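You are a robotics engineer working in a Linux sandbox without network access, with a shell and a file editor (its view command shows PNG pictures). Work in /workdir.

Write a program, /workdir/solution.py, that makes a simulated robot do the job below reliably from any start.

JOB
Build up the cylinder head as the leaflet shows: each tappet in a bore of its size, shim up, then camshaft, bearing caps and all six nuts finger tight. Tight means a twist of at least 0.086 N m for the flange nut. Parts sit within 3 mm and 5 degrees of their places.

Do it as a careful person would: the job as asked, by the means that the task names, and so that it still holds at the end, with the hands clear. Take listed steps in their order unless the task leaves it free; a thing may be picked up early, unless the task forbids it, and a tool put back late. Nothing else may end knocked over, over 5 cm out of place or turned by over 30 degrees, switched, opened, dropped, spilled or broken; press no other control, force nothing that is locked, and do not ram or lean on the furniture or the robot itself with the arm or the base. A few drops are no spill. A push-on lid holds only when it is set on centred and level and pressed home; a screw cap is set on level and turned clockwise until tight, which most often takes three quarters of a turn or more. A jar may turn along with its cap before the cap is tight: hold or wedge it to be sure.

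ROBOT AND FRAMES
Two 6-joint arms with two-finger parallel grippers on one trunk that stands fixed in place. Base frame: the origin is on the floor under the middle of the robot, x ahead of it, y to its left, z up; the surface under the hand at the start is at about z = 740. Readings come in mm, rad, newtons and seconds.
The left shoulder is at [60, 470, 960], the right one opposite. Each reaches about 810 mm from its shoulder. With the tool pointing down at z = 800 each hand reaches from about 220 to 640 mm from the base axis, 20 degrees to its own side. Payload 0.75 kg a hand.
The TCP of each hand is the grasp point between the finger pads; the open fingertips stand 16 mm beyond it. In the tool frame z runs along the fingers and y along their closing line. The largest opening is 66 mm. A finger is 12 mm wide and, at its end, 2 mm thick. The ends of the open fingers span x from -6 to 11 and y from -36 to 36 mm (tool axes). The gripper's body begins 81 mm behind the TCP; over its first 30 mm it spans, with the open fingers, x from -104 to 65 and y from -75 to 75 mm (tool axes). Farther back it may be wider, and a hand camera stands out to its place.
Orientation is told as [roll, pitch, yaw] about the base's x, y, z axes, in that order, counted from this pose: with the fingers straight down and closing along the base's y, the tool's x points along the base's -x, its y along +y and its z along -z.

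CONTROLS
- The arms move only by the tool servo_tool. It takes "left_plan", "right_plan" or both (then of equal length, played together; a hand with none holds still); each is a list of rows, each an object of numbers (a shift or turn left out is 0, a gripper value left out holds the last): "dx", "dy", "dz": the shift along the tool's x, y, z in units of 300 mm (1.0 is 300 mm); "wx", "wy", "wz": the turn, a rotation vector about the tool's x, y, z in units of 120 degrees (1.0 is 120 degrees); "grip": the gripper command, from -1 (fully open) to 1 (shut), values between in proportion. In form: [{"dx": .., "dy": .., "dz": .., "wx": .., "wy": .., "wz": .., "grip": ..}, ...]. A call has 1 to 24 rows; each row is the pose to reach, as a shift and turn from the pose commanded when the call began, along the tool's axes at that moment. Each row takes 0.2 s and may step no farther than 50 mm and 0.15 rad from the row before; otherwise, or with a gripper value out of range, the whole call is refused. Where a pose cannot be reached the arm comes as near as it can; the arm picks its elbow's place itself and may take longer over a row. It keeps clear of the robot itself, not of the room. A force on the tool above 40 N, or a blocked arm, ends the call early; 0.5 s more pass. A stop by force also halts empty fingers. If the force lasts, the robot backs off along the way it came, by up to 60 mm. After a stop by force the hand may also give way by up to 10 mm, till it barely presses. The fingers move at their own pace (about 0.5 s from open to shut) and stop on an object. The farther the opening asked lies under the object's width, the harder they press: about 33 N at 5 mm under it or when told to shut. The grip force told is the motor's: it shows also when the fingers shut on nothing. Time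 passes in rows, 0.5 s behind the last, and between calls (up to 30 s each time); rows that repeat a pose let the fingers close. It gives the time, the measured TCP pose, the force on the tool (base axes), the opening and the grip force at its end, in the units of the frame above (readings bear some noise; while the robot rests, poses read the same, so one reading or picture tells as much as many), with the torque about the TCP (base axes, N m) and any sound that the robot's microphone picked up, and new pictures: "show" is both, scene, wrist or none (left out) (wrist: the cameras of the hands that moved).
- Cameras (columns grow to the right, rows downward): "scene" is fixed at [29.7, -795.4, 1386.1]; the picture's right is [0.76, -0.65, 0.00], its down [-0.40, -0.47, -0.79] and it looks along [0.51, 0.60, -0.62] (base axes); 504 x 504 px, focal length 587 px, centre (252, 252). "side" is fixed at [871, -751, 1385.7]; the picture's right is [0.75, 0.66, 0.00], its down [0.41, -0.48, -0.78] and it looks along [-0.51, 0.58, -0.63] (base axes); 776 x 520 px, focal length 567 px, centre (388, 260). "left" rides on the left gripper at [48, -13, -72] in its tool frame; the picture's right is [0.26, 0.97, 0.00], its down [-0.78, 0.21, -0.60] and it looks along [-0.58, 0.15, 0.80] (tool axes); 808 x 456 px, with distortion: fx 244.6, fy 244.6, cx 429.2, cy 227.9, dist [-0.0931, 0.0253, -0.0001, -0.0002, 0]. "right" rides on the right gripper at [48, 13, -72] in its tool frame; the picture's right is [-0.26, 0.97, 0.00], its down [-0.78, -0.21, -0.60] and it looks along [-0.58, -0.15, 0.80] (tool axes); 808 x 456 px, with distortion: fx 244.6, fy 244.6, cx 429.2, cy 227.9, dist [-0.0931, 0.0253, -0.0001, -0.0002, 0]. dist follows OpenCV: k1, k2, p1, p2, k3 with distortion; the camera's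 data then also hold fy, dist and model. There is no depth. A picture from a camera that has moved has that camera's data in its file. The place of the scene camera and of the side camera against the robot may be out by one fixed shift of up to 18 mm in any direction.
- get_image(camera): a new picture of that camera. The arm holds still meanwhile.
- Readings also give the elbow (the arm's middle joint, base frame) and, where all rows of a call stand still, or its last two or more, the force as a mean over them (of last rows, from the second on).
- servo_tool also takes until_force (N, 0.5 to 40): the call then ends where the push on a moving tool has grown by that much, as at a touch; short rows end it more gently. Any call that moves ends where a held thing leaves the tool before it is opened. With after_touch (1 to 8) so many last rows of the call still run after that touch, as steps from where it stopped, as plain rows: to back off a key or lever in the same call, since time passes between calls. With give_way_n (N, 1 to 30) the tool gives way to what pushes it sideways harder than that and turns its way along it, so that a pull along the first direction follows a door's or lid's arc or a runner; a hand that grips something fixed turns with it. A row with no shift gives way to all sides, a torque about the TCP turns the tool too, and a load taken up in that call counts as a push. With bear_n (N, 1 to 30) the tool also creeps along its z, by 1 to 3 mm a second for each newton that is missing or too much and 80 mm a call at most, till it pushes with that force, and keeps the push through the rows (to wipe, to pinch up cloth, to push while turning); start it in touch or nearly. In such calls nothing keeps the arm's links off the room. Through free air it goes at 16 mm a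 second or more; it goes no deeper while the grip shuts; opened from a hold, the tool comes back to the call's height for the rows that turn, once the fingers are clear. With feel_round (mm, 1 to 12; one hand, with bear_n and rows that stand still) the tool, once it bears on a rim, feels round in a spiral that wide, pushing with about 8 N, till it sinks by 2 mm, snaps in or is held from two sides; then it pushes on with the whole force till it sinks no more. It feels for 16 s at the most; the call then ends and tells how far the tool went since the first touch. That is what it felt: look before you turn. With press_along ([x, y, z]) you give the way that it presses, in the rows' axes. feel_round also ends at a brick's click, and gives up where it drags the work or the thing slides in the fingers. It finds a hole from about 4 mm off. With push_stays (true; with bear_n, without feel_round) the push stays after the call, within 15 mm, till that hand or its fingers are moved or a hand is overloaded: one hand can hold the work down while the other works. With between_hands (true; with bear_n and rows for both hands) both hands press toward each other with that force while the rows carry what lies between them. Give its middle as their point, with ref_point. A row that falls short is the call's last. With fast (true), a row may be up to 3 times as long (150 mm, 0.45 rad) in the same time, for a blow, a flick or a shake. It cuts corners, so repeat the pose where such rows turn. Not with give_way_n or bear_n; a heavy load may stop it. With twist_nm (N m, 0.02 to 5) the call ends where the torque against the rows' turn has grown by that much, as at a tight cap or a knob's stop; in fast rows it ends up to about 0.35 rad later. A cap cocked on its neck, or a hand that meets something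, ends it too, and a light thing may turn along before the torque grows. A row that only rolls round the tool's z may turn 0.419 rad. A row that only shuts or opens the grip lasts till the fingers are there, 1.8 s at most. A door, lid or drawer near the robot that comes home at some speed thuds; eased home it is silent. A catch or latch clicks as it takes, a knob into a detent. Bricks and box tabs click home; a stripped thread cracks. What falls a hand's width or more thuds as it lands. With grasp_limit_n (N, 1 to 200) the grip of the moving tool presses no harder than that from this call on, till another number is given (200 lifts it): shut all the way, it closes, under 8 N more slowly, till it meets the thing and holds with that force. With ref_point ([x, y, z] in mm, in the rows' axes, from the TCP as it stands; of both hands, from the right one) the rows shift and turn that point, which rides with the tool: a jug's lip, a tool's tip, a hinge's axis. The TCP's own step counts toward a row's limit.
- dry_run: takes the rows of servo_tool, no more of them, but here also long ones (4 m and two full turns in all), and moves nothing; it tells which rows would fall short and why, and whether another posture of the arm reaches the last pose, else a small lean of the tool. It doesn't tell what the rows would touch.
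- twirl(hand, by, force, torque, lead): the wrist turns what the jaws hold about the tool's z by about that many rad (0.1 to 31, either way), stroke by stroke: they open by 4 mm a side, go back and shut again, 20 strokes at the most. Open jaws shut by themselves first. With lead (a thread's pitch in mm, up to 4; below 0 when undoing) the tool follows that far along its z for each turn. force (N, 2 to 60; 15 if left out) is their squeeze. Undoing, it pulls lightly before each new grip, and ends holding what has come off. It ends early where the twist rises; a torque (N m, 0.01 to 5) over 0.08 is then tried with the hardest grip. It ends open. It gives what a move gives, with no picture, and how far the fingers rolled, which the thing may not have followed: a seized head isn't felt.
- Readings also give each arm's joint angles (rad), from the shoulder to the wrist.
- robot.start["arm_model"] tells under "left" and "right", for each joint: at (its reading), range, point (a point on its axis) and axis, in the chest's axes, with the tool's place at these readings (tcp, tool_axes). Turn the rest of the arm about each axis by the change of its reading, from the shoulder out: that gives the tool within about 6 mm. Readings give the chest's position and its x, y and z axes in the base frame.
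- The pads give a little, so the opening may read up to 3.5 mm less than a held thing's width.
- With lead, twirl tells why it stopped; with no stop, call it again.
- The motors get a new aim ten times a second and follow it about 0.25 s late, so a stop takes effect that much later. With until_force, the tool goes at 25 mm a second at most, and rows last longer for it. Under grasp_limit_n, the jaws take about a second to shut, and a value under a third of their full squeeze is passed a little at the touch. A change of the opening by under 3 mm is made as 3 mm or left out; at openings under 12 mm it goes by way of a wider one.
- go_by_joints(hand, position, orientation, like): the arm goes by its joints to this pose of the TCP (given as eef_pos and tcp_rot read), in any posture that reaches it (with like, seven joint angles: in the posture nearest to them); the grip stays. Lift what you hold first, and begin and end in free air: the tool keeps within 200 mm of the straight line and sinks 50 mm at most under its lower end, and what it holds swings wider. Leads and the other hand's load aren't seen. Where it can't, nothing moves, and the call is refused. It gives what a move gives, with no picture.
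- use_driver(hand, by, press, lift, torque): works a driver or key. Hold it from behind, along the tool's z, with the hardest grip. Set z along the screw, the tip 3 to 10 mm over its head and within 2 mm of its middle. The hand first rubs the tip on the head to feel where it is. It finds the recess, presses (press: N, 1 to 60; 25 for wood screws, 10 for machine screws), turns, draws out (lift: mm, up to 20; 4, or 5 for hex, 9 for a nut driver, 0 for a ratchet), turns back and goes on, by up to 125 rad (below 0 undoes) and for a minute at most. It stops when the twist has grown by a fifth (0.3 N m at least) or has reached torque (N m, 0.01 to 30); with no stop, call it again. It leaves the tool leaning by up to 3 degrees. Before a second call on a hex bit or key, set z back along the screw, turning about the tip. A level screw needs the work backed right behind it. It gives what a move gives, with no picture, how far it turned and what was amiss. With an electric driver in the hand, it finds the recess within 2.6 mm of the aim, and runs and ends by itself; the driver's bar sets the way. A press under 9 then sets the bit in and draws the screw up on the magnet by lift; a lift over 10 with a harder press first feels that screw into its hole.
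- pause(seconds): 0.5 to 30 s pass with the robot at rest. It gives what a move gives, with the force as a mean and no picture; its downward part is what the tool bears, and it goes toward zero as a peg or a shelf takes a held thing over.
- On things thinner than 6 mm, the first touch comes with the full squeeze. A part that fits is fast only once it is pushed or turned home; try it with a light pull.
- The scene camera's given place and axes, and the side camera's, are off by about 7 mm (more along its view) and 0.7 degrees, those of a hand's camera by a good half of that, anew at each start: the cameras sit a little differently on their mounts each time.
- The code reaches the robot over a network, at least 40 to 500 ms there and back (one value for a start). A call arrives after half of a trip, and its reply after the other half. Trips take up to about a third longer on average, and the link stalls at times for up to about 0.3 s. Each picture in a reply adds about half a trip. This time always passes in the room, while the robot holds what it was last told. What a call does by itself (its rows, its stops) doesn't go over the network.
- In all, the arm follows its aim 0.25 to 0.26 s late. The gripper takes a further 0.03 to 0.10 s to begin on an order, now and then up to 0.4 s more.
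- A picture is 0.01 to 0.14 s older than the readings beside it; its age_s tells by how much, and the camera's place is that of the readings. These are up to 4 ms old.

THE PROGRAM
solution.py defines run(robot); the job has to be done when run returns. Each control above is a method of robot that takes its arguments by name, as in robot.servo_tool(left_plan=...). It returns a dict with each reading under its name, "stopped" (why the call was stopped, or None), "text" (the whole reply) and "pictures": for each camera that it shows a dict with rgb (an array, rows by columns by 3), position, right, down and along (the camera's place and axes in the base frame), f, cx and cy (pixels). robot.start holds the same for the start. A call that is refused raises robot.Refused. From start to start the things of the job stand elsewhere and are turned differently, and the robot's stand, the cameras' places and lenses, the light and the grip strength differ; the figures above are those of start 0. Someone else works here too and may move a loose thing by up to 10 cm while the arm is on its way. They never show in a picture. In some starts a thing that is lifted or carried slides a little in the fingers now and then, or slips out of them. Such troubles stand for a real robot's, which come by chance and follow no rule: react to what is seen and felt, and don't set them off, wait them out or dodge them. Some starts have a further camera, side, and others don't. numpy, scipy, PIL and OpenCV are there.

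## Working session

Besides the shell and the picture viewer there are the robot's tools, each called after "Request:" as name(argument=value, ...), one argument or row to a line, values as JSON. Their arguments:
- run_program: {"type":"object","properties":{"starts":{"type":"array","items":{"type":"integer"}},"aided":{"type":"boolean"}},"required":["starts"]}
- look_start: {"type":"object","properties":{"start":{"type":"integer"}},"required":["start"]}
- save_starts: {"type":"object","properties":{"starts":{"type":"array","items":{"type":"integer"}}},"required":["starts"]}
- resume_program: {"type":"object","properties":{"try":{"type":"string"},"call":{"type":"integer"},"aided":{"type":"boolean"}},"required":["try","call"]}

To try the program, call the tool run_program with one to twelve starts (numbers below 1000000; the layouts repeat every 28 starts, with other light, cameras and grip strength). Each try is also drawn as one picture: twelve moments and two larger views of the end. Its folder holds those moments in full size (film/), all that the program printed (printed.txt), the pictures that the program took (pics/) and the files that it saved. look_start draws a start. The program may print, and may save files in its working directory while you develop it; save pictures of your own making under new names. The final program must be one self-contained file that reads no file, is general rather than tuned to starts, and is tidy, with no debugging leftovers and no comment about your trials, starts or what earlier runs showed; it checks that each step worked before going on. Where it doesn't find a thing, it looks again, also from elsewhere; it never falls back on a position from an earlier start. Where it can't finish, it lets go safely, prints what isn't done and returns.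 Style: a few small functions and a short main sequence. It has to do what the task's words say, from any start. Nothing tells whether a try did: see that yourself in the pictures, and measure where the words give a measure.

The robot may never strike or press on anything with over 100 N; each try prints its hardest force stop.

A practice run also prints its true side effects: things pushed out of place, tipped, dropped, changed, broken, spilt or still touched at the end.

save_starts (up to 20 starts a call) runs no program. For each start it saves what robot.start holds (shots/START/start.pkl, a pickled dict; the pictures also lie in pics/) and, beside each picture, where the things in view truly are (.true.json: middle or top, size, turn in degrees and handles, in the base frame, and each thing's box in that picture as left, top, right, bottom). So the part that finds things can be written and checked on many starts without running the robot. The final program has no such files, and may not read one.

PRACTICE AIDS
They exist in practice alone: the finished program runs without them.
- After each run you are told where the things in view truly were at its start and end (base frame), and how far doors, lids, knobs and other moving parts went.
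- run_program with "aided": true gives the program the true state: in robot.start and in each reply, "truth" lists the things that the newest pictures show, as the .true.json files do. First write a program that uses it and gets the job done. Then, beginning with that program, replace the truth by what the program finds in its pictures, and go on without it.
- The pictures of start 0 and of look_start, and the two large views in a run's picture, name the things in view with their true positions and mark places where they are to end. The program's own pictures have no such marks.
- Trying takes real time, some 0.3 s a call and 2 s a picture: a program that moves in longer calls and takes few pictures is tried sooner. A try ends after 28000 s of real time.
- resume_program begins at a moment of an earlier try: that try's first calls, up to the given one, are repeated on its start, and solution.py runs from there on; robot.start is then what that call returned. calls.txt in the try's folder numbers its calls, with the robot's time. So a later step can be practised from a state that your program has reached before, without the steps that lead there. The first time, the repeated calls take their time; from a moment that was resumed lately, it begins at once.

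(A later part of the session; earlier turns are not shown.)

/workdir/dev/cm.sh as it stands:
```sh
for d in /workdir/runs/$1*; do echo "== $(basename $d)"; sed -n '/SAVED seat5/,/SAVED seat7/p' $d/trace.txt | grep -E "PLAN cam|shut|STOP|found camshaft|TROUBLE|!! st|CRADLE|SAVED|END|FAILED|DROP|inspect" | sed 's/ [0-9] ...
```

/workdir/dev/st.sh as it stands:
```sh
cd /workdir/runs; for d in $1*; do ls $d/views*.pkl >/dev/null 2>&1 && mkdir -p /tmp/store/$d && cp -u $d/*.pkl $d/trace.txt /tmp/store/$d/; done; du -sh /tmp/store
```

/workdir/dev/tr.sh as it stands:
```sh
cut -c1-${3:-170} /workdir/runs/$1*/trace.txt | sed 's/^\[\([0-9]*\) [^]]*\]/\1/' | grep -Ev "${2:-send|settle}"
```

Request:
run_program(
  starts=[0,2,3,5,7,8,10,11,12,17,19,21],
  aided=true,
)

```text
start 0: the program ran to its end; ended at 266 s after 153 calls; force stops 0; side effects: none; picture: runs/051_start0/film.png
truly, at the start (base frame, mm): large tappet middle [434.0, 218.0, 757.0], turned -73.0 degrees; small tappet middle [455.0, 152.0, 757.0], turned -73.0 degrees; large tappet middle [396.0, 133.0, 757.0], turned -73.0 degrees; small tappet middle [493.0, 237.0, 757.0], turned -73.0 degrees; large tappet middle [375.0, 200.0, 757.0], turned -73.0 degrees; small tappet middle [514.0, 170.0, 757.0], turned -73.0 degrees; camshaft middle [334.0, -122.0, 780.0], turned -93.0 degrees; bearing cap middle [611.0, -399.0, 754.0], turned -104.0 degrees; bearing cap middle [597.0, -455.0, 754.0], turned -104.0 degrees; bearing cap middle [583.0, -511.0, 754.0], turned -104.0 degrees; flange nut middle [534.0, -379.0, 750.0], turned -104.0 degrees; flange nut middle [490.0, -368.0, 750.0], turned -104.0 degrees; flange nut middle [520.0, -436.0, 750.0], turned -104.0 degrees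; flange nut middle [475.0, -424.0, 750.0], turned -104.0 degrees; flange nut middle [506.0, -492.0, 750.0], turned -104.0 degrees; flange nut middle [461.0, -481.0, 750.0], turned -104.0 degrees
truly, at the end (base frame, mm): large tappet middle [434.0, 218.0, 757.0], turned -73.0 degrees; small tappet middle [455.0, 152.0, 757.0], turned -73.0 degrees; large tappet middle [396.0, 133.0, 757.0], turned -73.0 degrees; small tappet middle [493.0, 237.0, 757.0], turned -73.0 degrees; large tappet middle [375.0, 200.0, 757.0], turned -73.0 degrees; small tappet middle [514.0, 170.0, 757.0], turned -73.0 degrees; camshaft middle [500.0, -142.0, 842.0], turned -90.0 degrees; bearing cap middle [611.0, -399.0, 754.0], turned -104.0 degrees; bearing cap middle [597.0, -455.0, 754.0], turned -104.0 degrees; bearing cap middle [583.0, -511.0, 754.0], turned -104.0 degrees; flange nut middle [534.0, -379.0, 750.0], turned -104.0 degrees; flange nut middle [490.0, -368.0, 750.0], turned -104.0 degrees; flange nut middle [520.0, -436.0, 750.0], turned -104.0 degrees; flange nut middle [475.0, -424.0, 750.0], turned -104.0 degrees; flange nut middle [506.0, -492.0, 750.0], turned -104.0 degrees; flange nut middle [461.0, -481.0, 750.0], turned -104.0 degrees

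start 2: the program ran to its end; ended at 454 s after 223 calls; force stops 0; side effects: none; picture: runs/051_start2/film.png
truly, at the start (base frame, mm): large tappet middle [382.0, 295.0, 757.0], turned -102.0 degrees; small tappet middle [368.0, 226.0, 757.0], turned -102.0 degrees; large tappet middle [307.0, 239.0, 757.0], turned -102.0 degrees; small tappet middle [443.0, 282.0, 757.0], turned -102.0 degrees; large tappet middle [321.0, 308.0, 757.0], turned -102.0 degrees; small tappet middle [428.0, 214.0, 757.0], turned -102.0 degrees; camshaft middle [293.0, -45.0, 780.0], turned -93.0 degrees; bearing cap middle [532.0, -298.0, 754.0], turned -94.0 degrees; bearing cap middle [528.0, -356.0, 754.0], turned -94.0 degrees; bearing cap middle [524.0, -414.0, 754.0], turned -94.0 degrees; flange nut middle [453.0, -293.0, 750.0], turned -94.0 degrees; flange nut middle [407.0, -290.0, 750.0], turned -94.0 degrees; flange nut middle [449.0, -351.0, 750.0], turned -94.0 degrees; flange nut middle [403.0, -347.0, 750.0], turned -94.0 degrees; flange nut middle [445.0, -408.0, 750.0], turned -94.0 degrees; flange nut middle [399.0, -405.0, 750.0], turned -94.0 degrees
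truly, at the end (base frame, mm): large tappet middle [382.0, 295.0, 757.0], turned -102.0 degrees; small tappet middle [368.0, 226.0, 757.0], turned -102.0 degrees; large tappet middle [307.0, 239.0, 757.0], turned -102.0 degrees; small tappet middle [443.0, 282.0, 757.0], turned -102.0 degrees; large tappet middle [321.0, 308.0, 757.0], turned -102.0 degrees; small tappet middle [428.0, 214.0, 757.0], turned -102.0 degrees; camshaft middle [450.0, -41.0, 842.0], turned -90.0 degrees; bearing cap middle [532.0, -298.0, 754.0], turned -94.0 degrees; bearing cap middle [528.0, -356.0, 754.0], turned -94.0 degrees; bearing cap middle [524.0, -414.0, 754.0], turned -94.0 degrees; flange nut middle [453.0, -293.0, 750.0], turned -94.0 degrees; flange nut middle [407.0, -290.0, 750.0], turned -94.0 degrees; flange nut middle [449.0, -351.0, 750.0], turned -94.0 degrees; flange nut middle [403.0, -347.0, 750.0], turned -94.0 degrees; flange nut middle [445.0, -408.0, 750.0], turned -94.0 degrees; flange nut middle [399.0, -405.0, 750.0], turned -94.0 degrees

start 3: the program ran to its end; ended at 377 s after 234 calls; force stops 0; side effects: ch cam is still touched; picture: runs/051_start3/film.png
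truly, at the start (base frame, mm): large tappet middle [411.0, 238.0, 757.0], turned -75.0 degrees; small tappet middle [429.0, 170.0, 757.0], turned -75.0 degrees; large tappet middle [369.0, 154.0, 757.0], turned -75.0 degrees; small tappet middle [470.0, 254.0, 757.0], turned -75.0 degrees; large tappet middle [351.0, 222.0, 757.0], turned -75.0 degrees; small tappet middle [489.0, 187.0, 757.0], turned -75.0 degrees; camshaft middle [361.0, -143.0, 780.0], turned -92.0 degrees; bearing cap middle [500.0, -387.0, 754.0], turned -59.0 degrees; bearing cap middle [530.0, -437.0, 754.0], turned -59.0 degrees; bearing cap middle [560.0, -487.0, 754.0], turned -59.0 degrees; flange nut middle [432.0, -428.0, 750.0], turned -59.0 degrees; flange nut middle [393.0, -452.0, 750.0], turned -59.0 degrees; flange nut middle [462.0, -478.0, 750.0], turned -59.0 degrees; flange nut middle [423.0, -501.0, 750.0], turned -59.0 degrees; flange nut middle [492.0, -527.0, 750.0], turned -59.0 degrees; flange nut middle [453.0, -551.0, 750.0], turned -59.0 degrees
truly, at the end (base frame, mm): large tappet middle [411.0, 238.0, 757.0], turned -75.0 degrees; small tappet middle [429.0, 170.0, 757.0], turned -75.0 degrees; large tappet middle [369.0, 154.0, 757.0], turned -75.0 degrees; small tappet middle [470.0, 254.0, 757.0], turned -75.0 degrees; large tappet middle [351.0, 222.0, 757.0], turned -75.0 degrees; small tappet middle [489.0, 187.0, 757.0], turned -75.0 degrees; camshaft middle [376.0, -179.0, 788.0], turned -90.0 degrees; bearing cap middle [500.0, -387.0, 754.0], turned -59.0 degrees; bearing cap middle [530.0, -437.0, 754.0], turned -59.0 degrees; bearing cap middle [560.0, -487.0, 754.0], turned -59.0 degrees; flange nut middle [432.0, -428.0, 750.0], turned -59.0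 degrees; flange nut middle [393.0, -452.0, 750.0], turned -59.0 degrees; flange nut middle [462.0, -478.0, 750.0], turned -59.0 degrees; flange nut middle [423.0, -501.0, 750.0], turned -59.0 degrees; flange nut middle [492.0, -527.0, 750.0], turned -59.0 degrees; flange nut middle [453.0, -551.0, 750.0], turned -59.0 degrees

start 5: the program ran to its end; ended at 439 s after 230 calls; force stops 0; side effects: ch rest tipped; ch rest on the floor; picture: runs/051_start5/film.png
truly, at the start (base frame, mm): large tappet middle [563.0, 269.0, 757.0], turned -115.0 degrees; small tappet middle [533.0, 206.0, 757.0], turned -115.0 degrees; large tappet middle [477.0, 232.0, 757.0], turned -115.0 degrees; small tappet middle [619.0, 243.0, 757.0], turned -115.0 degrees; large tappet middle [507.0, 296.0, 757.0], turned -115.0 degrees; small tappet middle [589.0, 179.0, 757.0], turned -115.0 degrees; camshaft middle [318.0, -101.0, 780.0], turned -84.0 degrees; bearing cap middle [540.0, -385.0, 754.0], turned -76.0 degrees; bearing cap middle [554.0, -442.0, 754.0], turned -76.0 degrees; bearing cap middle [568.0, -498.0, 754.0], turned -76.0 degrees; flange nut middle [463.0, -404.0, 750.0], turned -76.0 degrees; flange nut middle [419.0, -415.0, 750.0], turned -76.0 degrees; flange nut middle [477.0, -461.0, 750.0], turned -76.0 degrees; flange nut middle [433.0, -472.0, 750.0], turned -76.0 degrees; flange nut middle [491.0, -517.0, 750.0], turned -76.0 degrees; flange nut middle [447.0, -528.0, 750.0], turned -76.0 degrees
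truly, at the end (base frame, mm): large tappet middle [563.0, 269.0, 757.0], turned -115.0 degrees; small tappet middle [533.0, 206.0, 757.0], turned -115.0 degrees; large tappet middle [477.0, 232.0, 757.0], turned -115.0 degrees; small tappet middle [619.0, 243.0, 757.0], turned -115.0 degrees; large tappet middle [507.0, 296.0, 757.0], turned -115.0 degrees; small tappet middle [589.0, 179.0, 757.0], turned -115.0 degrees; camshaft middle [500.0, -91.0, 842.0], turned -90.0 degrees; bearing cap middle [540.0, -385.0, 754.0], turned -76.0 degrees; bearing cap middle [554.0, -442.0, 754.0], turned -76.0 degrees; bearing cap middle [568.0, -498.0, 754.0], turned -76.0 degrees; flange nut middle [463.0, -404.0, 750.0], turned -76.0 degrees; flange nut middle [419.0, -415.0, 750.0], turned -76.0 degrees; flange nut middle [477.0, -461.0, 750.0], turned -76.0 degrees; flange nut middle [433.0, -472.0, 750.0], turned -76.0 degrees; flange nut middle [491.0, -517.0, 750.0], turned -76.0 degrees; flange nut middle [447.0, -528.0, 750.0], turned -76.0 degrees

start 7: the program ran to its end; ended at 387 s after 217 calls; force stops 0; side effects: none; picture: runs/051_start7/film.png
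truly, at the start (base frame, mm): large tappet middle [388.0, 378.0, 757.0], turned -80.0 degrees; small tappet middle [401.0, 309.0, 757.0], turned -80.0 degrees; large tappet middle [340.0, 298.0, 757.0], turned -80.0 degrees; small tappet middle [449.0, 389.0, 757.0], turned -80.0 degrees; large tappet middle [327.0, 367.0, 757.0], turned -80.0 degrees; small tappet middle [462.0, 320.0, 757.0], turned -80.0 degrees; camshaft middle [365.0, 62.0, 780.0], turned -89.0 degrees; bearing cap middle [527.0, -175.0, 754.0], turned -72.0 degrees; bearing cap middle [546.0, -230.0, 754.0], turned -72.0 degrees; bearing cap middle [564.0, -285.0, 754.0], turned -72.0 degrees; flange nut middle [452.0, -200.0, 750.0], turned -72.0 degrees; flange nut middle [409.0, -215.0, 750.0], turned -72.0 degrees; flange nut middle [471.0, -255.0, 750.0], turned -72.0 degrees; flange nut middle [427.0, -270.0, 750.0], turned -72.0 degrees; flange nut middle [489.0, -310.0, 750.0], turned -72.0 degrees; flange nut middle [445.0, -325.0, 750.0], turned -72.0 degrees
truly, at the end (base frame, mm): large tappet middle [388.0, 378.0, 757.0], turned -80.0 degrees; small tappet middle [401.0, 309.0, 757.0], turned -80.0 degrees; large tappet middle [340.0, 298.0, 757.0], turned -80.0 degrees; small tappet middle [449.0, 389.0, 757.0], turned -80.0 degrees; large tappet middle [327.0, 367.0, 757.0], turned -80.0 degrees; small tappet middle [462.0, 320.0, 757.0], turned -80.0 degrees; camshaft middle [500.0, 58.0, 842.0], turned -90.0 degrees; bearing cap middle [527.0, -175.0, 754.0], turned -72.0 degrees; bearing cap middle [546.0, -230.0, 754.0], turned -72.0 degrees; bearing cap middle [564.0, -285.0, 754.0], turned -72.0 degrees; flange nut middle [452.0, -200.0, 750.0], turned -72.0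 degrees; flange nut middle [409.0, -215.0, 750.0], turned -72.0 degrees; flange nut middle [471.0, -255.0, 750.0], turned -72.0 degrees; flange nut middle [427.0, -270.0, 750.0], turned -72.0 degrees; flange nut middle [489.0, -310.0, 750.0], turned -72.0 degrees; flange nut middle [445.0, -325.0, 750.0], turned -72.0 degrees

start 8: the program ran to its end; ended at 344 s after 157 calls; force stops 0; side effects: none; picture: runs/051_start8/film.png
truly, at the start (base frame, mm): large tappet middle [495.0, 288.0, 757.0], turned -57.0 degrees; small tappet middle [533.0, 229.0, 757.0], turned -57.0 degrees; large tappet middle [481.0, 195.0, 757.0], turned -57.0 degrees; small tappet middle [547.0, 321.0, 757.0], turned -57.0 degrees; large tappet middle [443.0, 254.0, 757.0], turned -57.0 degrees; small tappet middle [585.0, 262.0, 757.0], turned -57.0 degrees; camshaft middle [371.0, -91.0, 780.0], turned -89.0 degrees; bearing cap middle [647.0, -370.0, 754.0], turned -109.0 degrees; bearing cap middle [628.0, -425.0, 754.0], turned -109.0 degrees; bearing cap middle [609.0, -479.0, 754.0], turned -109.0 degrees; flange nut middle [572.0, -344.0, 750.0], turned -109.0 degrees; flange nut middle [529.0, -329.0, 750.0], turned -109.0 degrees; flange nut middle [553.0, -399.0, 750.0], turned -109.0 degrees; flange nut middle [510.0, -383.0, 750.0], turned -109.0 degrees; flange nut middle [534.0, -453.0, 750.0], turned -109.0 degrees; flange nut middle [491.0, -438.0, 750.0], turned -109.0 degrees
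truly, at the end (base frame, mm): large tappet middle [495.0, 288.0, 757.0], turned -57.0 degrees; small tappet middle [533.0, 229.0, 757.0], turned -57.0 degrees; large tappet middle [481.0, 195.0, 757.0], turned -57.0 degrees; small tappet middle [547.0, 321.0, 757.0], turned -57.0 degrees; large tappet middle [443.0, 254.0, 757.0], turned -57.0 degrees; small tappet middle [585.0, 262.0, 757.0], turned -57.0 degrees; camshaft middle [550.0, -42.0, 842.0], turned -90.0 degrees; bearing cap middle [647.0, -370.0, 754.0], turned -109.0 degrees; bearing cap middle [628.0, -425.0, 754.0], turned -109.0 degrees; bearing cap middle [609.0, -479.0, 754.0], turned -109.0 degrees; flange nut middle [572.0, -344.0, 750.0], turned -109.0 degrees; flange nut middle [529.0, -329.0, 750.0], turned -109.0 degrees; flange nut middle [553.0, -399.0, 750.0], turned -109.0 degrees; flange nut middle [510.0, -383.0, 750.0], turned -109.0 degrees; flange nut middle [534.0, -453.0, 750.0], turned -109.0 degrees; flange nut middle [491.0, -438.0, 750.0], turned -109.0 degrees

start 10: the program ran to its end; ended at 338 s after 206 calls; force stops 0; side effects: none; picture: runs/051_start10/film.png
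truly, at the start (base frame, mm): large tappet middle [509.0, 360.0, 757.0], turned -100.0 degrees; small tappet middle [497.0, 291.0, 757.0], turned -100.0 degrees; large tappet middle [436.0, 302.0, 757.0], turned -100.0 degrees; small tappet middle [570.0, 350.0, 757.0], turned -100.0 degrees; large tappet middle [448.0, 371.0, 757.0], turned -100.0 degrees; small tappet middle [558.0, 281.0, 757.0], turned -100.0 degrees; camshaft middle [327.0, 52.0, 780.0], turned -89.0 degrees; bearing cap middle [577.0, -233.0, 754.0], turned -74.0 degrees; bearing cap middle [594.0, -289.0, 754.0], turned -74.0 degrees; bearing cap middle [610.0, -345.0, 754.0], turned -74.0 degrees; flange nut middle [502.0, -255.0, 750.0], turned -74.0 degrees; flange nut middle [457.0, -268.0, 750.0], turned -74.0 degrees; flange nut middle [518.0, -311.0, 750.0], turned -74.0 degrees; flange nut middle [474.0, -324.0, 750.0], turned -74.0 degrees; flange nut middle [534.0, -367.0, 750.0], turned -74.0 degrees; flange nut middle [490.0, -380.0, 750.0], turned -74.0 degrees
truly, at the end (base frame, mm): large tappet middle [509.0, 360.0, 757.0], turned -100.0 degrees; small tappet middle [497.0, 291.0, 757.0], turned -100.0 degrees; large tappet middle [436.0, 302.0, 757.0], turned -100.0 degrees; small tappet middle [570.0, 350.0, 757.0], turned -100.0 degrees; large tappet middle [448.0, 371.0, 757.0], turned -100.0 degrees; small tappet middle [558.0, 281.0, 757.0], turned -100.0 degrees; camshaft middle [500.0, 59.0, 842.0], turned -90.0 degrees; bearing cap middle [577.0, -233.0, 754.0], turned -74.0 degrees; bearing cap middle [594.0, -289.0, 754.0], turned -74.0 degrees; bearing cap middle [610.0, -345.0, 754.0], turned -74.0 degrees; flange nut middle [502.0, -255.0, 750.0],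 turned -74.0 degrees; flange nut middle [457.0, -268.0, 750.0], turned -74.0 degrees; flange nut middle [518.0, -311.0, 750.0], turned -74.0 degrees; flange nut middle [474.0, -324.0, 750.0], turned -74.0 degrees; flange nut middle [534.0, -367.0, 750.0], turned -74.0 degrees; flange nut middle [490.0, -380.0, 750.0], turned -74.0 degrees

start 11: the program ran to its end; ended at 472 s after 272 calls; force stops 0; side effects: none; picture: runs/051_start11/film.png
truly, at the start (base frame, mm): large tappet middle [531.0, 259.0, 757.0], turned -71.0 degrees; small tappet middle [554.0, 193.0, 757.0], turned -71.0 degrees; large tappet middle [496.0, 173.0, 757.0], turned -71.0 degrees; small tappet middle [590.0, 279.0, 757.0], turned -71.0 degrees; large tappet middle [473.0, 239.0, 757.0], turned -71.0 degrees; small tappet middle [613.0, 213.0, 757.0], turned -71.0 degrees; camshaft middle [458.0, -117.0, 780.0], turned -91.0 degrees; bearing cap middle [628.0, -371.0, 754.0], turned -98.0 degrees; bearing cap middle [620.0, -429.0, 754.0], turned -98.0 degrees; bearing cap middle [612.0, -486.0, 754.0], turned -98.0 degrees; flange nut middle [550.0, -361.0, 750.0], turned -98.0 degrees; flange nut middle [504.0, -355.0, 750.0], turned -98.0 degrees; flange nut middle [542.0, -418.0, 750.0], turned -98.0 degrees; flange nut middle [496.0, -412.0, 750.0], turned -98.0 degrees; flange nut middle [534.0, -476.0, 750.0], turned -98.0 degrees; flange nut middle [488.0, -469.0, 750.0], turned -98.0 degrees
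truly, at the end (base frame, mm): large tappet middle [531.0, 259.0, 757.0], turned -71.0 degrees; small tappet middle [554.0, 193.0, 757.0], turned -71.0 degrees; large tappet middle [496.0, 173.0, 757.0], turned -71.0 degrees; small tappet middle [590.0, 279.0, 757.0], turned -71.0 degrees; large tappet middle [473.0, 239.0, 757.0], turned -71.0 degrees; small tappet middle [613.0, 213.0, 757.0], turned -71.0 degrees; camshaft middle [459.0, -60.0, 780.0], turned -91.0 degrees; bearing cap middle [628.0, -371.0, 754.0], turned -98.0 degrees; bearing cap middle [620.0, -429.0, 754.0], turned -98.0 degrees; bearing cap middle [612.0, -486.0, 754.0], turned -98.0 degrees; flange nut middle [550.0, -361.0, 750.0], turned -98.0 degrees; flange nut middle [504.0, -355.0, 750.0], turned -98.0 degrees; flange nut middle [542.0, -418.0, 750.0], turned -98.0 degrees; flange nut middle [496.0, -412.0, 750.0], turned -98.0 degrees; flange nut middle [534.0, -476.0, 750.0], turned -98.0 degrees; flange nut middle [488.0, -469.0, 750.0], turned -98.0 degrees

start 12: the program ran to its end; ended at 592 s after 355 calls; force stops 0; side effects: none; picture: runs/051_start12/film.png
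truly, at the start (base frame, mm): large tappet middle [539.0, 359.0, 757.0], turned -70.0 degrees; small tappet middle [562.0, 293.0, 757.0], turned -70.0 degrees; large tappet middle [504.0, 272.0, 757.0], turned -70.0 degrees; small tappet middle [597.0, 379.0, 757.0], turned -70.0 degrees; large tappet middle [480.0, 338.0, 757.0], turned -70.0 degrees; small tappet middle [621.0, 313.0, 757.0], turned -70.0 degrees; camshaft middle [413.0, 6.0, 780.0], turned -95.0 degrees; bearing cap middle [681.0, -296.0, 754.0], turned -122.0 degrees; bearing cap middle [650.0, -345.0, 754.0], turned -122.0 degrees; bearing cap middle [619.0, -394.0, 754.0], turned -122.0 degrees; flange nut middle [615.0, -254.0, 750.0], turned -122.0 degrees; flange nut middle [576.0, -229.0, 750.0], turned -122.0 degrees; flange nut middle [584.0, -303.0, 750.0], turned -122.0 degrees; flange nut middle [545.0, -278.0, 750.0], turned -122.0 degrees; flange nut middle [553.0, -352.0, 750.0], turned -122.0 degrees; flange nut middle [514.0, -327.0, 750.0], turned -122.0 degrees
truly, at the end (base frame, mm): large tappet middle [539.0, 359.0, 757.0], turned -70.0 degrees; small tappet middle [562.0, 293.0, 757.0], turned -70.0 degrees; large tappet middle [504.0, 272.0, 757.0], turned -70.0 degrees; small tappet middle [597.0, 379.0, 757.0], turned -70.0 degrees; large tappet middle [480.0, 338.0, 757.0], turned -70.0 degrees; small tappet middle [621.0, 313.0, 757.0], turned -70.0 degrees; camshaft middle [410.0, 11.0, 780.0], turned -93.0 degrees; bearing cap middle [681.0, -296.0, 754.0], turned -122.0 degrees; bearing cap middle [650.0, -345.0, 754.0], turned -122.0 degrees; bearing cap middle [619.0, -394.0, 754.0], turned -122.0 degrees; flange nut middle [615.0, -254.0, 750.0], turned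 -122.0 degrees; flange nut middle [576.0, -229.0, 750.0], turned -122.0 degrees; flange nut middle [584.0, -303.0, 750.0], turned -122.0 degrees; flange nut middle [545.0, -278.0, 750.0], turned -122.0 degrees; flange nut middle [553.0, -352.0, 750.0], turned -122.0 degrees; flange nut middle [514.0, -327.0, 750.0], turned -122.0 degrees

start 17: the program ran to its end; ended at 440 s after 239 calls; force stops 0; side effects: none; picture: runs/051_start17/film.png
truly, at the start (base frame, mm): large tappet middle [489.0, 373.0, 757.0], turned -105.0 degrees; small tappet middle [470.0, 305.0, 757.0], turned -105.0 degrees; large tappet middle [410.0, 322.0, 757.0], turned -105.0 degrees; small tappet middle [548.0, 356.0, 757.0], turned -105.0 degrees; large tappet middle [429.0, 389.0, 757.0], turned -105.0 degrees; small tappet middle [530.0, 289.0, 757.0], turned -105.0 degrees; camshaft middle [338.0, 2.0, 780.0], turned -101.0 degrees; bearing cap middle [478.0, -288.0, 754.0], turned -93.0 degrees; bearing cap middle [475.0, -346.0, 754.0], turned -93.0 degrees; bearing cap middle [472.0, -404.0, 754.0], turned -93.0 degrees; flange nut middle [399.0, -284.0, 750.0], turned -93.0 degrees; flange nut middle [353.0, -281.0, 750.0], turned -93.0 degrees; flange nut middle [396.0, -342.0, 750.0], turned -93.0 degrees; flange nut middle [350.0, -339.0, 750.0], turned -93.0 degrees; flange nut middle [393.0, -400.0, 750.0], turned -93.0 degrees; flange nut middle [347.0, -397.0, 750.0], turned -93.0 degrees
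truly, at the end (base frame, mm): large tappet middle [489.0, 373.0, 757.0], turned -105.0 degrees; small tappet middle [470.0, 305.0, 757.0], turned -105.0 degrees; large tappet middle [410.0, 322.0, 757.0], turned -105.0 degrees; small tappet middle [548.0, 356.0, 757.0], turned -105.0 degrees; large tappet middle [429.0, 389.0, 757.0], turned -105.0 degrees; small tappet middle [530.0, 289.0, 757.0], turned -105.0 degrees; camshaft middle [500.0, 8.0, 842.0], turned -90.0 degrees; bearing cap middle [478.0, -288.0, 754.0], turned -93.0 degrees; bearing cap middle [475.0, -346.0, 754.0], turned -93.0 degrees; bearing cap middle [472.0, -404.0, 754.0], turned -93.0 degrees; flange nut middle [399.0, -284.0, 750.0], turned -93.0 degrees; flange nut middle [353.0, -281.0, 750.0], turned -93.0 degrees; flange nut middle [396.0, -342.0, 750.0], turned -93.0 degrees; flange nut middle [350.0, -339.0, 750.0], turned -93.0 degrees; flange nut middle [393.0, -400.0, 750.0], turned -93.0 degrees; flange nut middle [347.0, -397.0, 750.0], turned -93.0 degrees

start 19: the program ran to its end; ended at 381 s after 213 calls; force stops 0; side effects: none; picture: runs/051_start19/film.png
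truly, at the start (base frame, mm): large tappet middle [399.0, 314.0, 757.0], turned -96.0 degrees; small tappet middle [392.0, 245.0, 757.0], turned -96.0 degrees; large tappet middle [330.0, 251.0, 757.0], turned -96.0 degrees; small tappet middle [460.0, 308.0, 757.0], turned -96.0 degrees; large tappet middle [337.0, 321.0, 757.0], turned -96.0 degrees; small tappet middle [453.0, 239.0, 757.0], turned -96.0 degrees; camshaft middle [285.0, -55.0, 780.0], turned -89.0 degrees; bearing cap middle [568.0, -344.0, 754.0], turned -82.0 degrees; bearing cap middle [576.0, -402.0, 754.0], turned -82.0 degrees; bearing cap middle [584.0, -459.0, 754.0], turned -82.0 degrees; flange nut middle [490.0, -355.0, 750.0], turned -82.0 degrees; flange nut middle [444.0, -361.0, 750.0], turned -82.0 degrees; flange nut middle [498.0, -412.0, 750.0], turned -82.0 degrees; flange nut middle [452.0, -419.0, 750.0], turned -82.0 degrees; flange nut middle [506.0, -470.0, 750.0], turned -82.0 degrees; flange nut middle [460.0, -476.0, 750.0], turned -82.0 degrees
truly, at the end (base frame, mm): large tappet middle [399.0, 314.0, 757.0], turned -96.0 degrees; small tappet middle [392.0, 245.0, 757.0], turned -96.0 degrees; large tappet middle [330.0, 251.0, 757.0], turned -96.0 degrees; small tappet middle [460.0, 308.0, 757.0], turned -96.0 degrees; large tappet middle [337.0, 321.0, 757.0], turned -96.0 degrees; small tappet middle [453.0, 239.0, 757.0], turned -96.0 degrees; camshaft middle [450.0, -41.0, 842.0], turned -90.0 degrees; bearing cap middle [568.0, -344.0, 754.0], turned -82.0 degrees; bearing cap middle [576.0, -402.0, 754.0], turned -82.0 degrees; bearing cap middle [584.0, -459.0, 754.0], turned -82.0 degrees; flange nut middle [490.0, -355.0, 750.0], turned -82.0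 degrees; flange nut middle [444.0, -361.0, 750.0], turned -82.0 degrees; flange nut middle [498.0, -412.0, 750.0], turned -82.0 degrees; flange nut middle [452.0, -419.0, 750.0], turned -82.0 degrees; flange nut middle [506.0, -470.0, 750.0], turned -82.0 degrees; flange nut middle [460.0, -476.0, 750.0], turned -82.0 degrees
The cradle is still out of place.

start 21: the program ran to its end; ended at 594 s after 302 calls; force stops 0; side effects: none; picture: runs/051_start21/film.png
truly, at the start (base frame, mm): large tappet middle [633.0, 400.0, 757.0], turned -96.0 degrees; small tappet middle [625.0, 331.0, 757.0], turned -96.0 degrees; large tappet middle [564.0, 338.0, 757.0], turned -96.0 degrees; small tappet middle [695.0, 393.0, 757.0], turned -96.0 degrees; large tappet middle [572.0, 407.0, 757.0], turned -96.0 degrees; small tappet middle [687.0, 324.0, 757.0], turned -96.0 degrees; camshaft middle [464.0, 7.0, 780.0], turned -91.0 degrees; bearing cap middle [610.0, -254.0, 754.0], turned -101.0 degrees; bearing cap middle [599.0, -311.0, 754.0], turned -101.0 degrees; bearing cap middle [588.0, -368.0, 754.0], turned -101.0 degrees; flange nut middle [533.0, -239.0, 750.0], turned -101.0 degrees; flange nut middle [488.0, -230.0, 750.0], turned -101.0 degrees; flange nut middle [522.0, -296.0, 750.0], turned -101.0 degrees; flange nut middle [477.0, -287.0, 750.0], turned -101.0 degrees; flange nut middle [511.0, -353.0, 750.0], turned -101.0 degrees; flange nut middle [466.0, -344.0, 750.0], turned -101.0 degrees
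truly, at the end (base frame, mm): large tappet middle [633.0, 400.0, 757.0], turned -96.0 degrees; small tappet middle [625.0, 331.0, 757.0], turned -96.0 degrees; large tappet middle [564.0, 338.0, 757.0], turned -96.0 degrees; small tappet middle [695.0, 393.0, 757.0], turned -96.0 degrees; large tappet middle [572.0, 407.0, 757.0], turned -96.0 degrees; small tappet middle [687.0, 324.0, 757.0], turned -96.0 degrees; camshaft middle [600.0, 59.0, 842.0], turned -90.0 degrees; bearing cap middle [610.0, -256.0, 754.0], turned -100.0 degrees; bearing cap middle [600.0, -313.0, 754.0], turned -100.0 degrees; bearing cap middle [589.0, -370.0, 754.0], turned -100.0 degrees; flange nut middle [532.0, -242.0, 750.0], turned -100.0 degrees; flange nut middle [487.0, -234.0, 750.0], turned -100.0 degrees; flange nut middle [522.0, -299.0, 750.0], turned -100.0 degrees; flange nut middle [477.0, -291.0, 750.0], turned -100.0 degrees; flange nut middle [512.0, -356.0, 750.0], turned -100.0 degrees; flange nut middle [466.0, -348.0, 750.0], turned -100.0 degrees
```

```bash
cd /workdir && sh dev/st.sh 051; sh dev/cm.sh 051 120 | grep -vE "shut|DROPPED|SAVED|\] END|STOP|^\[4[0-9]\] PLAN"
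```

```text
6.3G	/tmp/store
== 051_start0
[56] TROUBLE with both the fingers did not close on the camshaft
[56] TROUBLE the fingers did not close on the camshaft
[57] PLAN camshaft SHARED [324.8 -140.2 777.7] 2.11 [20, 15]
[91] DROP ['left'] [486.3 -163.4 907.7]
[126] found camshaft (147, 0.73) 17.27 [495 -138.5 840.1] 14.44 TRUE [500.0, -142.0, 842.0] yaw -90.0 tilt 13
[129] CRADLE (89, 1.0) [-0.1 0 -0.3 -1 1 -1]
[132] inspect (143, 0.67) [11.5 0.1 0.1 -0.3 0.1 0.5] TRUE [500.0, -142.0, 842.0] yaw -90.0 tilt 13
[132] PLAN camshaft [495.3 -158.7 840.3] right 1.18 tilt 0  
[150] inspect (132, 0.66) [0.3 -0.3 0.2 -0.5 -0.3 -0.2] TRUE [500.0, -142.0, 842.0] yaw -90.0 tilt 0
[153] CRADLE (88, 1.0) [-0.1 0 -0.4 -0.8 0.6 -0.8]
== 051_start10
[73] DROP ['right'] [390.5 32.5 907.3]
[120] found camshaft (207, 0.74) 12.98 [386.5 62 759.5] 11.08 TRUE [385.0, 63.0, 763.0] yaw -91.0 tilt 11
[123] CRADLE (78, 1.0) [-0.1 -0 0.3 0 2.4 0.1]
[123] PLAN camshaft SHARED [386 41.8 758.9] 1.19 [-20, -15]
[180] inspect (85, 0.76) [3.6 -0.1 -0.1 0.1 -0.1 -0.5] TRUE [500.0, 59.0, 842.0] yaw -90.0 tilt 2
[180] PLAN camshaft [501.3 36.6 839.2] left 1.32 tilt -5  
[203] inspect (162, 0.68) [-0.4 -0.2 -0 0.2 -0 0] TRUE [500.0, 59.0, 842.0] yaw -90.0 tilt 1
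[206] CRADLE (79, 1.0) [-0.1 -0 0.3 -0 1.8 0.1]
== 051_start11
[70] TROUBLE with both the fingers missed the camshaft
[72] TROUBLE the fingers missed the camshaft
[73] PLAN camshaft SHARED [453.9 -147.9 781.1] 4.55 [-45, 35]
[88] TROUBLE with both the fingers did not close on the camshaft
[88] TROUBLE the fingers did not close on the camshaft
[89] PLAN camshaft SHARED [454.5 -141.1 781.7] 5.39 [-45, 35]
[104] TROUBLE with both the fingers did not close on the camshaft
[104] TROUBLE the fingers did not close on the camshaft
[105] PLAN camshaft SHARED [455.3 -141.1 782.9] 6.11 [-45, 35]
[127] TROUBLE with both the camshaft has turned
[129] TROUBLE the camshaft has turned
[130] PLAN camshaft SHARED [455.2 -134 783.6] 5.71 [45, 40]
[139] TROUBLE with both the camshaft has turned
[139] TROUBLE the camshaft has turned
[140] PLAN camshaft SHARED [454.7 -120.4 780.5] inf [-40, -165]
[140] PLAN camshaft [454.7 -120.4 780.5] right 5.02 tilt 0  DRAG [ 0.4 40.   0. ]
[160] found camshaft (181, 0.79) 30.67 [455.5 -64.9 779.6] 8.02 TRUE [458.0, -63.0, 780.0] yaw -91.0 tilt 3
[163] CRADLE (30, 0.94) [-0 -0 0.3 52.6 1.1 -0.8]
[166] CRADLE (76, 0.99) [-0 0.1 0 52.8 1 0.8]
[166] PLAN camshaft SHARED [455 -85.1 779.6] 2.82 [-40, 15]
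[200] TROUBLE with both the camshaft has turned
[202] TROUBLE the camshaft has turned
[203] PLAN camshaft SHARED [454.5 -84.4 782.6] 3.13 [-45, -15]
[209] TROUBLE with both the camshaft has turned
[209] TROUBLE the camshaft has turned
[210] PLAN camshaft SHARED [457.3 -85.1 782.7] 2.9 [-40, 15]
[245] TROUBLE with both the fingers missed the camshaft
[247] TROUBLE the fingers missed the camshaft
[248] PLAN camshaft SHARED [455.3 -93.6 781.4] 4.33 [-40, 35]
[269] TROUBLE with both the camshaft has turned
[271] TROUBLE the camshaft has turned
[272] FAILED the camshaft has turned
== 051_start12
[76] TROUBLE with both the fingers missed the camshaft
[78] TROUBLE the fingers missed the camshaft
[79] PLAN camshaft SHARED [410.4 -19.5 782.5] 2.42 [-40, -35]
[109] TROUBLE with both the fingers missed the camshaft
[111] TROUBLE the fingers missed the camshaft
[112] PLAN camshaft SHARED [410.4 -7.3 783.9] 2.96 [-45, -45]
[148] TROUBLE with both the fingers missed the camshaft
[150] TROUBLE the fingers missed the camshaft
[151] PLAN camshaft SHARED [412.3 -7.2 783.5] 4.68 [-40, 15]
[186] TROUBLE with both the fingers missed the camshaft
[188] TROUBLE the fingers missed the camshaft
[189] PLAN camshaft SHARED [408 -9.9 782] 4.34 [-40, -35]
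[218] TROUBLE with both the fingers missed the camshaft
[220] TROUBLE the fingers missed the camshaft
[221] PLAN camshaft SHARED [410.1 -7.4 782.1] 5.91 [-20, -45]
[254] TROUBLE with both the fingers missed the camshaft
[256] TROUBLE the fingers missed the camshaft
[257] PLAN camshaft SHARED [410 -8.3 780.5] 6.35 [-40, -35]
[292] TROUBLE with both the fingers missed the camshaft
[294] TROUBLE the fingers missed the camshaft
[295] PLAN camshaft SHARED [409 -6 782.1] 7.08 [-40, -15]
[326] TROUBLE with both the fingers missed the camshaft
[328] TROUBLE the fingers missed the camshaft
[329] PLAN camshaft SHARED [407.4 -4.8 783] 8.67 [-40, 15]
[352] TROUBLE with both the camshaft has turned
[354] TROUBLE the camshaft has turned
[355] FAILED the camshaft has turned
== 051_start17
[76] DROP ['right'] [458.4 -15.1 907.7]
[105] found camshaft (216, 0.73) 18.93 [460.6 5.8 833.1] 15.68 TRUE [456.0, 8.0, 833.0] yaw -90.0 tilt 16
[109] CRADLE (101, 1.0) [-0 0.1 -0.3 -0.4 0.6 1.2]
[109] PLAN camshaft SHARED [460.4 -14.4 833.2] 0.97 [-45, -15]
[137] TROUBLE with both the fingers missed the camshaft
[139] TROUBLE the fingers missed the camshaft
[140] PLAN camshaft SHARED [458.9 -12.9 834.1] 2.4 [-45, -35]
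[170] TROUBLE with both the fingers missed the camshaft
[172] TROUBLE the fingers missed the camshaft
[173] PLAN camshaft SHARED [459 -11.6 833.6] 1.34 [-30, 15]
[233] inspect (165, 0.68) [-0.1 0.2 0 -0.8 0.1 0.6] TRUE [500.0, 8.0, 842.0] yaw -90.0 tilt 1
[239] CRADLE (98, 1.0) [-0 0.1 -0.3 -0.4 0.4 1]
== 051_start19
[70] DROP ['left'] [374.4 -68.7 904.8]
[75] !! stopped stopped (right hand): the held thing left the tool
[130] found camshaft (178, 0.71) 17.14 [250.5 -77.6 761.5] 98.66 TRUE [250.0, -79.0, 763.0] yaw -83.0 tilt 104
[133] CRADLE (39, 1.0) [-0 -0.1 -0 -0.5 82.5 -1]
[133] PLAN camshaft SHARED [253 -97.6 760.6] 1.11 [-165, -165]
[139] TROUBLE with both the camshaft has turned
[139] TROUBLE the camshaft has turned
[140] PLAN camshaft SHARED [252.1 -95.5 760.5] 1.66 [165, 165]
[197] inspect (70, 0.74) [0.4 -0 0 0.5 -0.1 -0] TRUE [450.0, -41.0, 842.0] yaw -90.0 tilt 119
[204] CRADLE (45, 1.0) [-0 -0.1 -0.1 -0.6 82.6 -0.7]
[207] CRADLE (47, 1.0) [0 -0.1 -0 -0.8 82.7 -0.7]
[210] CRADLE (46, 1.0) [-0 -0.1 -0 -0.6 82.6 -0.7]
[213] CRADLE (46, 1.0) [0 -0.1 -0.1 -1 82.6 -0.7]
== 051_start2
[73] DROP ['left'] [450.5 -58.8 907.3]
[108] found camshaft (149, 0.65) 8.66 [449.4 -41.3 845.8] 3.15 TRUE [450.0, -44.0, 848.0] yaw -90.0 tilt 6
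[111] CRADLE (102, 1.0) [-0.1 0.1 0.5 -0.4 -0.4 -1]
[114] inspect (153, 0.6) [-6.8 -2.2 -0.2 -2.8 0.1 5.2] TRUE [450.0, -44.0, 848.0] yaw -90.0 tilt 6
[114] PLAN camshaft SHARED [449.5 -61.5 845.6] 1.86 [45, 30]
[139] TROUBLE with both the camshaft has turned
[139] TROUBLE the camshaft has turned
[140] PLAN camshaft SHARED [442.9 -54.2 847.1] 13.14 [-45, -25]
[140] PLAN camshaft [442.9 -54.2 847.1] right 5.47 tilt 5  
[157] TROUBLE the camshaft has slid in the fingers
[158] PLAN camshaft [457.4 -53.3 869.4] left 5.61 tilt -25  
[170] TROUBLE the camshaft has slid in the fingers
[171] PLAN camshaft [449.1 -25.4 882] right 1.83 tilt 10  
[194] inspect (114, 0.61) [-10.8 -0.1 0.2 0.7 -0.2 -0.1] TRUE [450.0, -41.0, 842.0] yaw -90.0 tilt 91
[194] PLAN camshaft [449.8 -58 840.3] left 2.23 tilt 0  
[200] TROUBLE the camshaft has turned
[201] PLAN camshaft [450.4 -58.9 839.8] right 4.42 tilt -180  
[219] inspect (186, 0.68) [1.4 0.1 -0.2 0.3 -0.1 -0.3] TRUE [450.0, -41.0, 842.0] yaw -90.0 tilt 119
[223] CRADLE (102, 1.0) [-0.1 0.1 0.5 -0.7 -0.4 -1]
== 051_start21
[74] DROP ['left'] [469.5 -8.9 903.9]
[125] found camshaft (158, 0.59) 2.18 [500.7 -36.4 765] 106.09 TRUE [496.0, -41.0, 766.0] yaw -92.0 tilt 11
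[129] CRADLE (69, 0.99) [-0.1 -0 1.9 -33.6 15.4 1.2]
[129] PLAN camshaft SHARED [499.9 -56.5 764.6] 13.3 [165, 48]
[129] PLAN camshaft [499.9 -56.5 764.6] right 11.95 tilt 0  DRAG [ 12.18 -13.25   0.  ]
[134] TROUBLE the camshaft has turned
[135] PLAN camshaft SHARED [502.2 -57.4 765.8] 13.59 [-25, 45]
[135] PLAN camshaft [502.2 -57.4 765.8] right 8.49 tilt 0  DRAG [ -0.83 -17.98   0.  ]
[166] TROUBLE the fingers missed the camshaft
[167] PLAN camshaft SHARED [503.4 -58.4 765.7] 13.28 [-15, -25]
[167] PLAN camshaft [503.4 -58.4 765.7] right 10.44 tilt -18  DRAG [ 11.99 -13.43   0.  ]
[189] found camshaft (153, 0.67) 10.55 [501 -43.2 764.9] 14.65 TRUE [496.0, -48.0, 766.0] yaw -90.0 tilt 11
[193] CRADLE (71, 1.0) [-0.1 0 1.9 -33.6 15.7 1.1]
[193] PLAN camshaft SHARED [500.9 -63.4 764.6] 10.92 [-25, -25]
[274] inspect (76, 0.79) [1.3 0.3 0.2 -0 0.2 -0.3] TRUE [600.0, 59.0, 842.0] yaw -90.0 tilt 3
[279] CRADLE (71, 1.0) [-0.1 -0 1.9 -33.5 16 0.5]
[302] CRADLE (78, 1.0) [-0.1 -0 0.5 -4.8 1.7 0.9]
== 051_start3
[74] DROP ['right'] [364.6 -179.4 808.2]
[104] found camshaft (168, 0.71) 21.25 [372.9 -178.8 786] 7.49 TRUE [377.0, -180.0, 788.0] yaw -91.0 tilt 5
[107] CRADLE (56, 1.0) [0 -0 2.6 -21.1 -14.7 -1.2]
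[107] PLAN camshaft SHARED [372.5 -198.9 784.4] 4.46 [-45, 15]
[122] TROUBLE with both the fingers did not close on the camshaft
[122] TROUBLE the fingers did not close on the camshaft
[123] PLAN camshaft SHARED [370.8 -198.6 784] 3.41 [-45, 15]
[137] TROUBLE with both the fingers did not close on the camshaft
[137] TROUBLE the fingers did not close on the camshaft
[138] PLAN camshaft SHARED [370.6 -198.5 784] 4.32 [-45, 15]
[161] TROUBLE with both the camshaft has turned
[163] TROUBLE the camshaft has turned
[164] PLAN camshaft SHARED [369.7 -190.8 789.4] inf [135, -15]
[164] PLAN camshaft [369.7 -190.8 789.4] right 1.68 tilt 0  
[172] TROUBLE the camshaft has turned
[173] PLAN camshaft SHARED [371.3 -198.7 784.2] 4.28 [-45, 15]
[187] TROUBLE with both the fingers did not close on the camshaft
[187] TROUBLE the fingers did not close on the camshaft
[188] PLAN camshaft SHARED [370.4 -199 784.7] 5.32 [-45, 15]
[202] TROUBLE with both the fingers did not close on the camshaft
[202] TROUBLE the fingers did not close on the camshaft
[203] PLAN camshaft SHARED [370.4 -199.1 784.5] 6.14 [-45, 15]
[218] TROUBLE with both the fingers did not close on the camshaft
[218] TROUBLE the fingers did not close on the camshaft
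[219] PLAN camshaft SHARED [370.1 -199 784.5] 6.69 [-45, 15]
[233] TROUBLE with both the fingers did not close on the camshaft
[233] TROUBLE the fingers did not close on the camshaft
[234] FAILED the fingers did not close on the camshaft
== 051_start5
[75] TROUBLE with both the fingers missed the camshaft
[77] TROUBLE the fingers missed the camshaft
[78] PLAN camshaft SHARED [321.6 -119.8 779.1] 1.54 [-30, -15]
[111] DROP ['left'] [405.9 -116.5 905.6]
[152] found camshaft (235, 0.78) 26.57 [386.3 -106.4 761.5] 11.7 TRUE [385.0, -108.0, 763.0] yaw -85.0 tilt 11
[155] CRADLE (44, 0.46) [0 -0 -5.4 125.4 87.1 -2.1]
[158] CRADLE (28, 0.68) [0 -0 -5.6 121 83.3 -2.1]
[161] CRADLE (49, 0.73) [-0 -0 -5.4 30.5 102.4 -1.9]
[161] PLAN camshaft SHARED [387.8 -126.5 760.7] 1.72 [20, -25]
[217] inspect (100, 0.81) [1.5 -0.4 0.1 0.1 0 0.2] TRUE [500.0, -91.0, 842.0] yaw -90.0 tilt 2
[224] CRADLE (38, 0.57) [-0 -0 -5.5 -21.6 101.6 -1.8]
[227] CRADLE (27, 0.66) [0 0 -5.8 121.1 82.8 -1.9]
[230] CRADLE (49, 0.75) [-0 -0 -5.4 31 102.9 -1.9]
== 051_start7
[74] DROP ['left'] [431.5 39.2 910.4]
[108] found camshaft (197, 0.84) 34.91 [380.3 63.6 763.2] 31.54 TRUE [379.0, 63.0, 763.0] yaw -89.0 tilt 34
[111] CRADLE (84, 0.98) [-0 -0.1 -27.7 1.1 95.8 0.6]
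[111] PLAN camshaft SHARED [380.8 43.4 762.1] 1.87 [15, 45]
[137] TROUBLE with both the fingers missed the camshaft
[139] TROUBLE the fingers missed the camshaft
[140] PLAN camshaft SHARED [383.5 36.1 762.4] 2.65 [15, -40]
[194] inspect (104, 0.78) [1.4 -0.2 -0.2 0 0.1 -0] TRUE [500.0, 58.0, 842.0] yaw -90.0 tilt 2
[199] CRADLE (84, 0.98) [-0 -0.1 -27.7 1.3 95.4 0.5]
[217] CRADLE (86, 1.0) [-0.1 -0 -0.2 2.3 -0.2 0.3]
== 051_start8
[67] DROP ['left'] [374.4 -107.5 809.3]
[71] !! stopped the held thing left the tool
[81] found camshaft (226, 0.8) 41.48 [376.4 -98.6 778.9] 55.14 TRUE [373.0, -103.0, 780.0] yaw -90.0 tilt 54
[84] CRADLE (66, 0.96) [-0.1 0.1 -0.7 -2.7 -1 -0.8]
[84] PLAN camshaft SHARED [376.6 -118.8 779] 19.25 [-25, 15]
[84] PLAN camshaft [376.6 -118.8 779] right 2.58 tilt -10  
[125] inspect (155, 0.73) [4.7 -0.1 0.1 -0.6 -0 0.4] TRUE [550.0, -42.0, 842.0] yaw -90.0 tilt 3
[125] PLAN camshaft [552.8 -55.7 841.7] right 2.32 tilt 0  
[134] TROUBLE the camshaft has turned
[135] PLAN camshaft [552.7 -55.8 840.2] right 2.43 tilt 0  
[153] inspect (169, 0.71) [-2.1 0.2 -0.1 -1.5 0.4 0.8] TRUE [550.0, -42.0, 842.0] yaw -90.0 tilt 2
[157] CRADLE (103, 1.0) [-0.1 0 -0.7 -3.3 -1.7 -0.5]
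```

```bash
cd /workdir && cat dev/dt.sh; sh dev/dt.sh 051_start0 42 57 send | cut -c1-170; sh dev/dt.sh 051_start3 107 122 send | cut -c1-170; grep "grasp error\|shut" runs/049*/trace.txt | sed 's/runs.049_//; s/.trace.txt//; s/TRUE.*//' | cut -c1-100 | awk '/grasp/{printf "%s\n",$0}' | head -40
```

```text
# detailed trace: sh dt.sh RUN from to [exclude]
sh /workdir/dev/tr.sh $1 "${4:-xxxx}" 400 | awk -v a=$2 -v b=$3 '$1>=a && $1<=b' | sed 's/  */ /g; s/send \(.\)[a-z]* /\1/; s/\.0\([],]\)/\1/g; s/stopped in row.*hand): //; s/; the commanded.*//; s/, / /g' | cut -c1-135
42 found flange nut (81 0.96) 19.87 [487.1 -366.3 746.4] 0.01 TRUE [490 -368 750] yaw -104.0 tilt 0 off [-2.9 1.7 -3.6]
42 SAVED seat5 42
42 PLAN camshaft SHARED [328.2 -140.4 777.8] 2.13 [-45 15]
43 cross right 780 [330 -430 1030]
44 cross left 780 [333.6 -11.1 826.3]
47 locate (146 0.58) [-0.3 -0.4 -0.5 0.4 3 1]
50 locate (96 0.49) [-0 -0 -0.1 -0.3 0.2 -0.7]
50 centre [0.5 0 11.4]
50 lower [0.5 0 11.4] strain 0.37
51 lower [-0.2 0.6 5.9] strain 1.02
52 lower [0.7 -0.6 1.5] strain 0.21
53 lower [-0.9 0.3 -0.1] strain 0.06
53 centre [-0.9 0.3 0.9]
54 locate (76 0.43) [0 -0.1 -0 -0.1 0.1 -0.4]
54 grasp error [0.3 0.1 0.1 0.2 -0.8 0.4] TRUE [334 -122 780] yaw -93.0 tilt 0 off [-8.1 1.9 -2.1]
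55 shut 45.2 32.8
56 TROUBLE with both the fingers did not close on the camshaft
56 TROUBLE the fingers did not close on the camshaft
57 PLAN camshaft SHARED [324.8 -140.2 777.7] 2.11 [20 15]
107 CRADLE (56 1.0) [0 -0 2.6 -21.1 -14.7 -1.2]
107 PLAN camshaft SHARED [372.5 -198.9 784.4] 4.46 [-45 15]
108 cross right 780 [330 -430 1030]
109 cross left 860 [380.2 -70.3 842.6]
113 locate (154 0.62) [-5.2 -0.7 -0.2 1.1 1.7 -0]
116 locate (103 0.5) [0 0.2 0.1 -0.5 -0.1 -0.3]
116 centre [-0.4 0 12.2]
116 lower [-0.4 0 12.2] strain 2.59
117 lower [0.2 -0.8 8.2] strain 3.36
118 lower [0.7 -1 4.9] strain 4.39
119 lower [-0.3 0.4 -1.1] strain 3.19
119 centre [-0.3 0.4 -0.1]
120 locate (95 0.51) [0 0 -0.1 -0.3 0.1 -0.4]
120 grasp error [-0 0.5 0.3 0.9 -0.3 -0] TRUE [377 -180 788] yaw -91.0 tilt 5 off [-5.7 1.6 -2.3]
121 shut 46.1 32.8
122 TROUBLE with both the fingers did not close on the camshaft
122 TROUBLE the fingers did not close on the camshaft
start0:[51 86s c19] grasp error [-0 0.3 0.1 -0.9 0.6 0.3] 
start0:[63 101s c22] grasp error [0.5 -0.1 -0.3 0.5 -0.6 -1.4] 
start0:[117 190s c51] grasp error [0.3 -0.3 -0 0.2 -0.8 -0.5] 
start1:[65 164s c80] grasp error [0.1 -0 -0.2 -0.5 -0.1 0.4] 
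start1:[102 237s c118] grasp error [0.1 -0.1 0.1 1.1 0.5 -0.5] 
start11:[52 98s c21] grasp error [0 0.1 0.2 -0.1 -0.4 -1.1] 
start11:[64 116s c24] grasp error [-0.1 -0.3 0.1 0.6 1.5 -0.8] 
start12:[50 102s c20] grasp error [-0.2 -0.1 -0.2 -0.9 1.2 -0.2] 
start12:[64 124s c23] grasp error [0.2 0.1 -0.1 -1 0.4 -0.6] 
start14:[50 91s c20] grasp error [0.1 0.1 -0 -0.1 -1 0] 
start14:[61 106s c23] grasp error [-0.1 0.2 0.1 0.8 -0.2 0.8] 
start16:[50 97s c21] grasp error [0.4 -0.1 -0 -0.3 0.6 0.8] 
start16:[62 114s c23] grasp error [-0.5 0.2 -0.1 -0.7 0.9 -0.5] 
start21:[49 90s c18] grasp error [-0.3 0 0.3 0.4 0.5 0] 
start21:[64 111s c21] grasp error [-0.1 -0 0.2 -0.2 -0.2 -1.1] 
start24:[52 94s c21] grasp error [0.1 -0.2 -0.2 1.3 0.9 -1.8] 
start24:[63 110s c24] grasp error [0.2 -0.6 -0.4 -0.1 0.3 -0.1] 
start27:[49 88s c20] grasp error [0.2 0.2 -0.3 -0.8 1 0.4] 
start27:[63 106s c23] grasp error [0.1 0.2 -0.1 0.6 0.1 -0.5] 
start3:[51 90s c21] grasp error [0.1 -0 0.1 0.6 -1.1 -0.2] 
start3:[62 104s c24] grasp error [0.2 -0.1 -0 1.3 0.5 0.2] 
start4:[50 101s c31] grasp error [-0.1 -0.4 0.2 -0.3 0.5 -1.2] 
start4:[84 157s c50] grasp error [0 0.5 -0.3 1.4 0.1 -0.2] 
start7:[48 95s c20] grasp error [-0.3 -0.5 -0.2 -0.8 0.3 -1.1] 
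start7:[60 113s c23] grasp error [-0.2 0.1 -0 -0.6 0.2 -0.1] 
```

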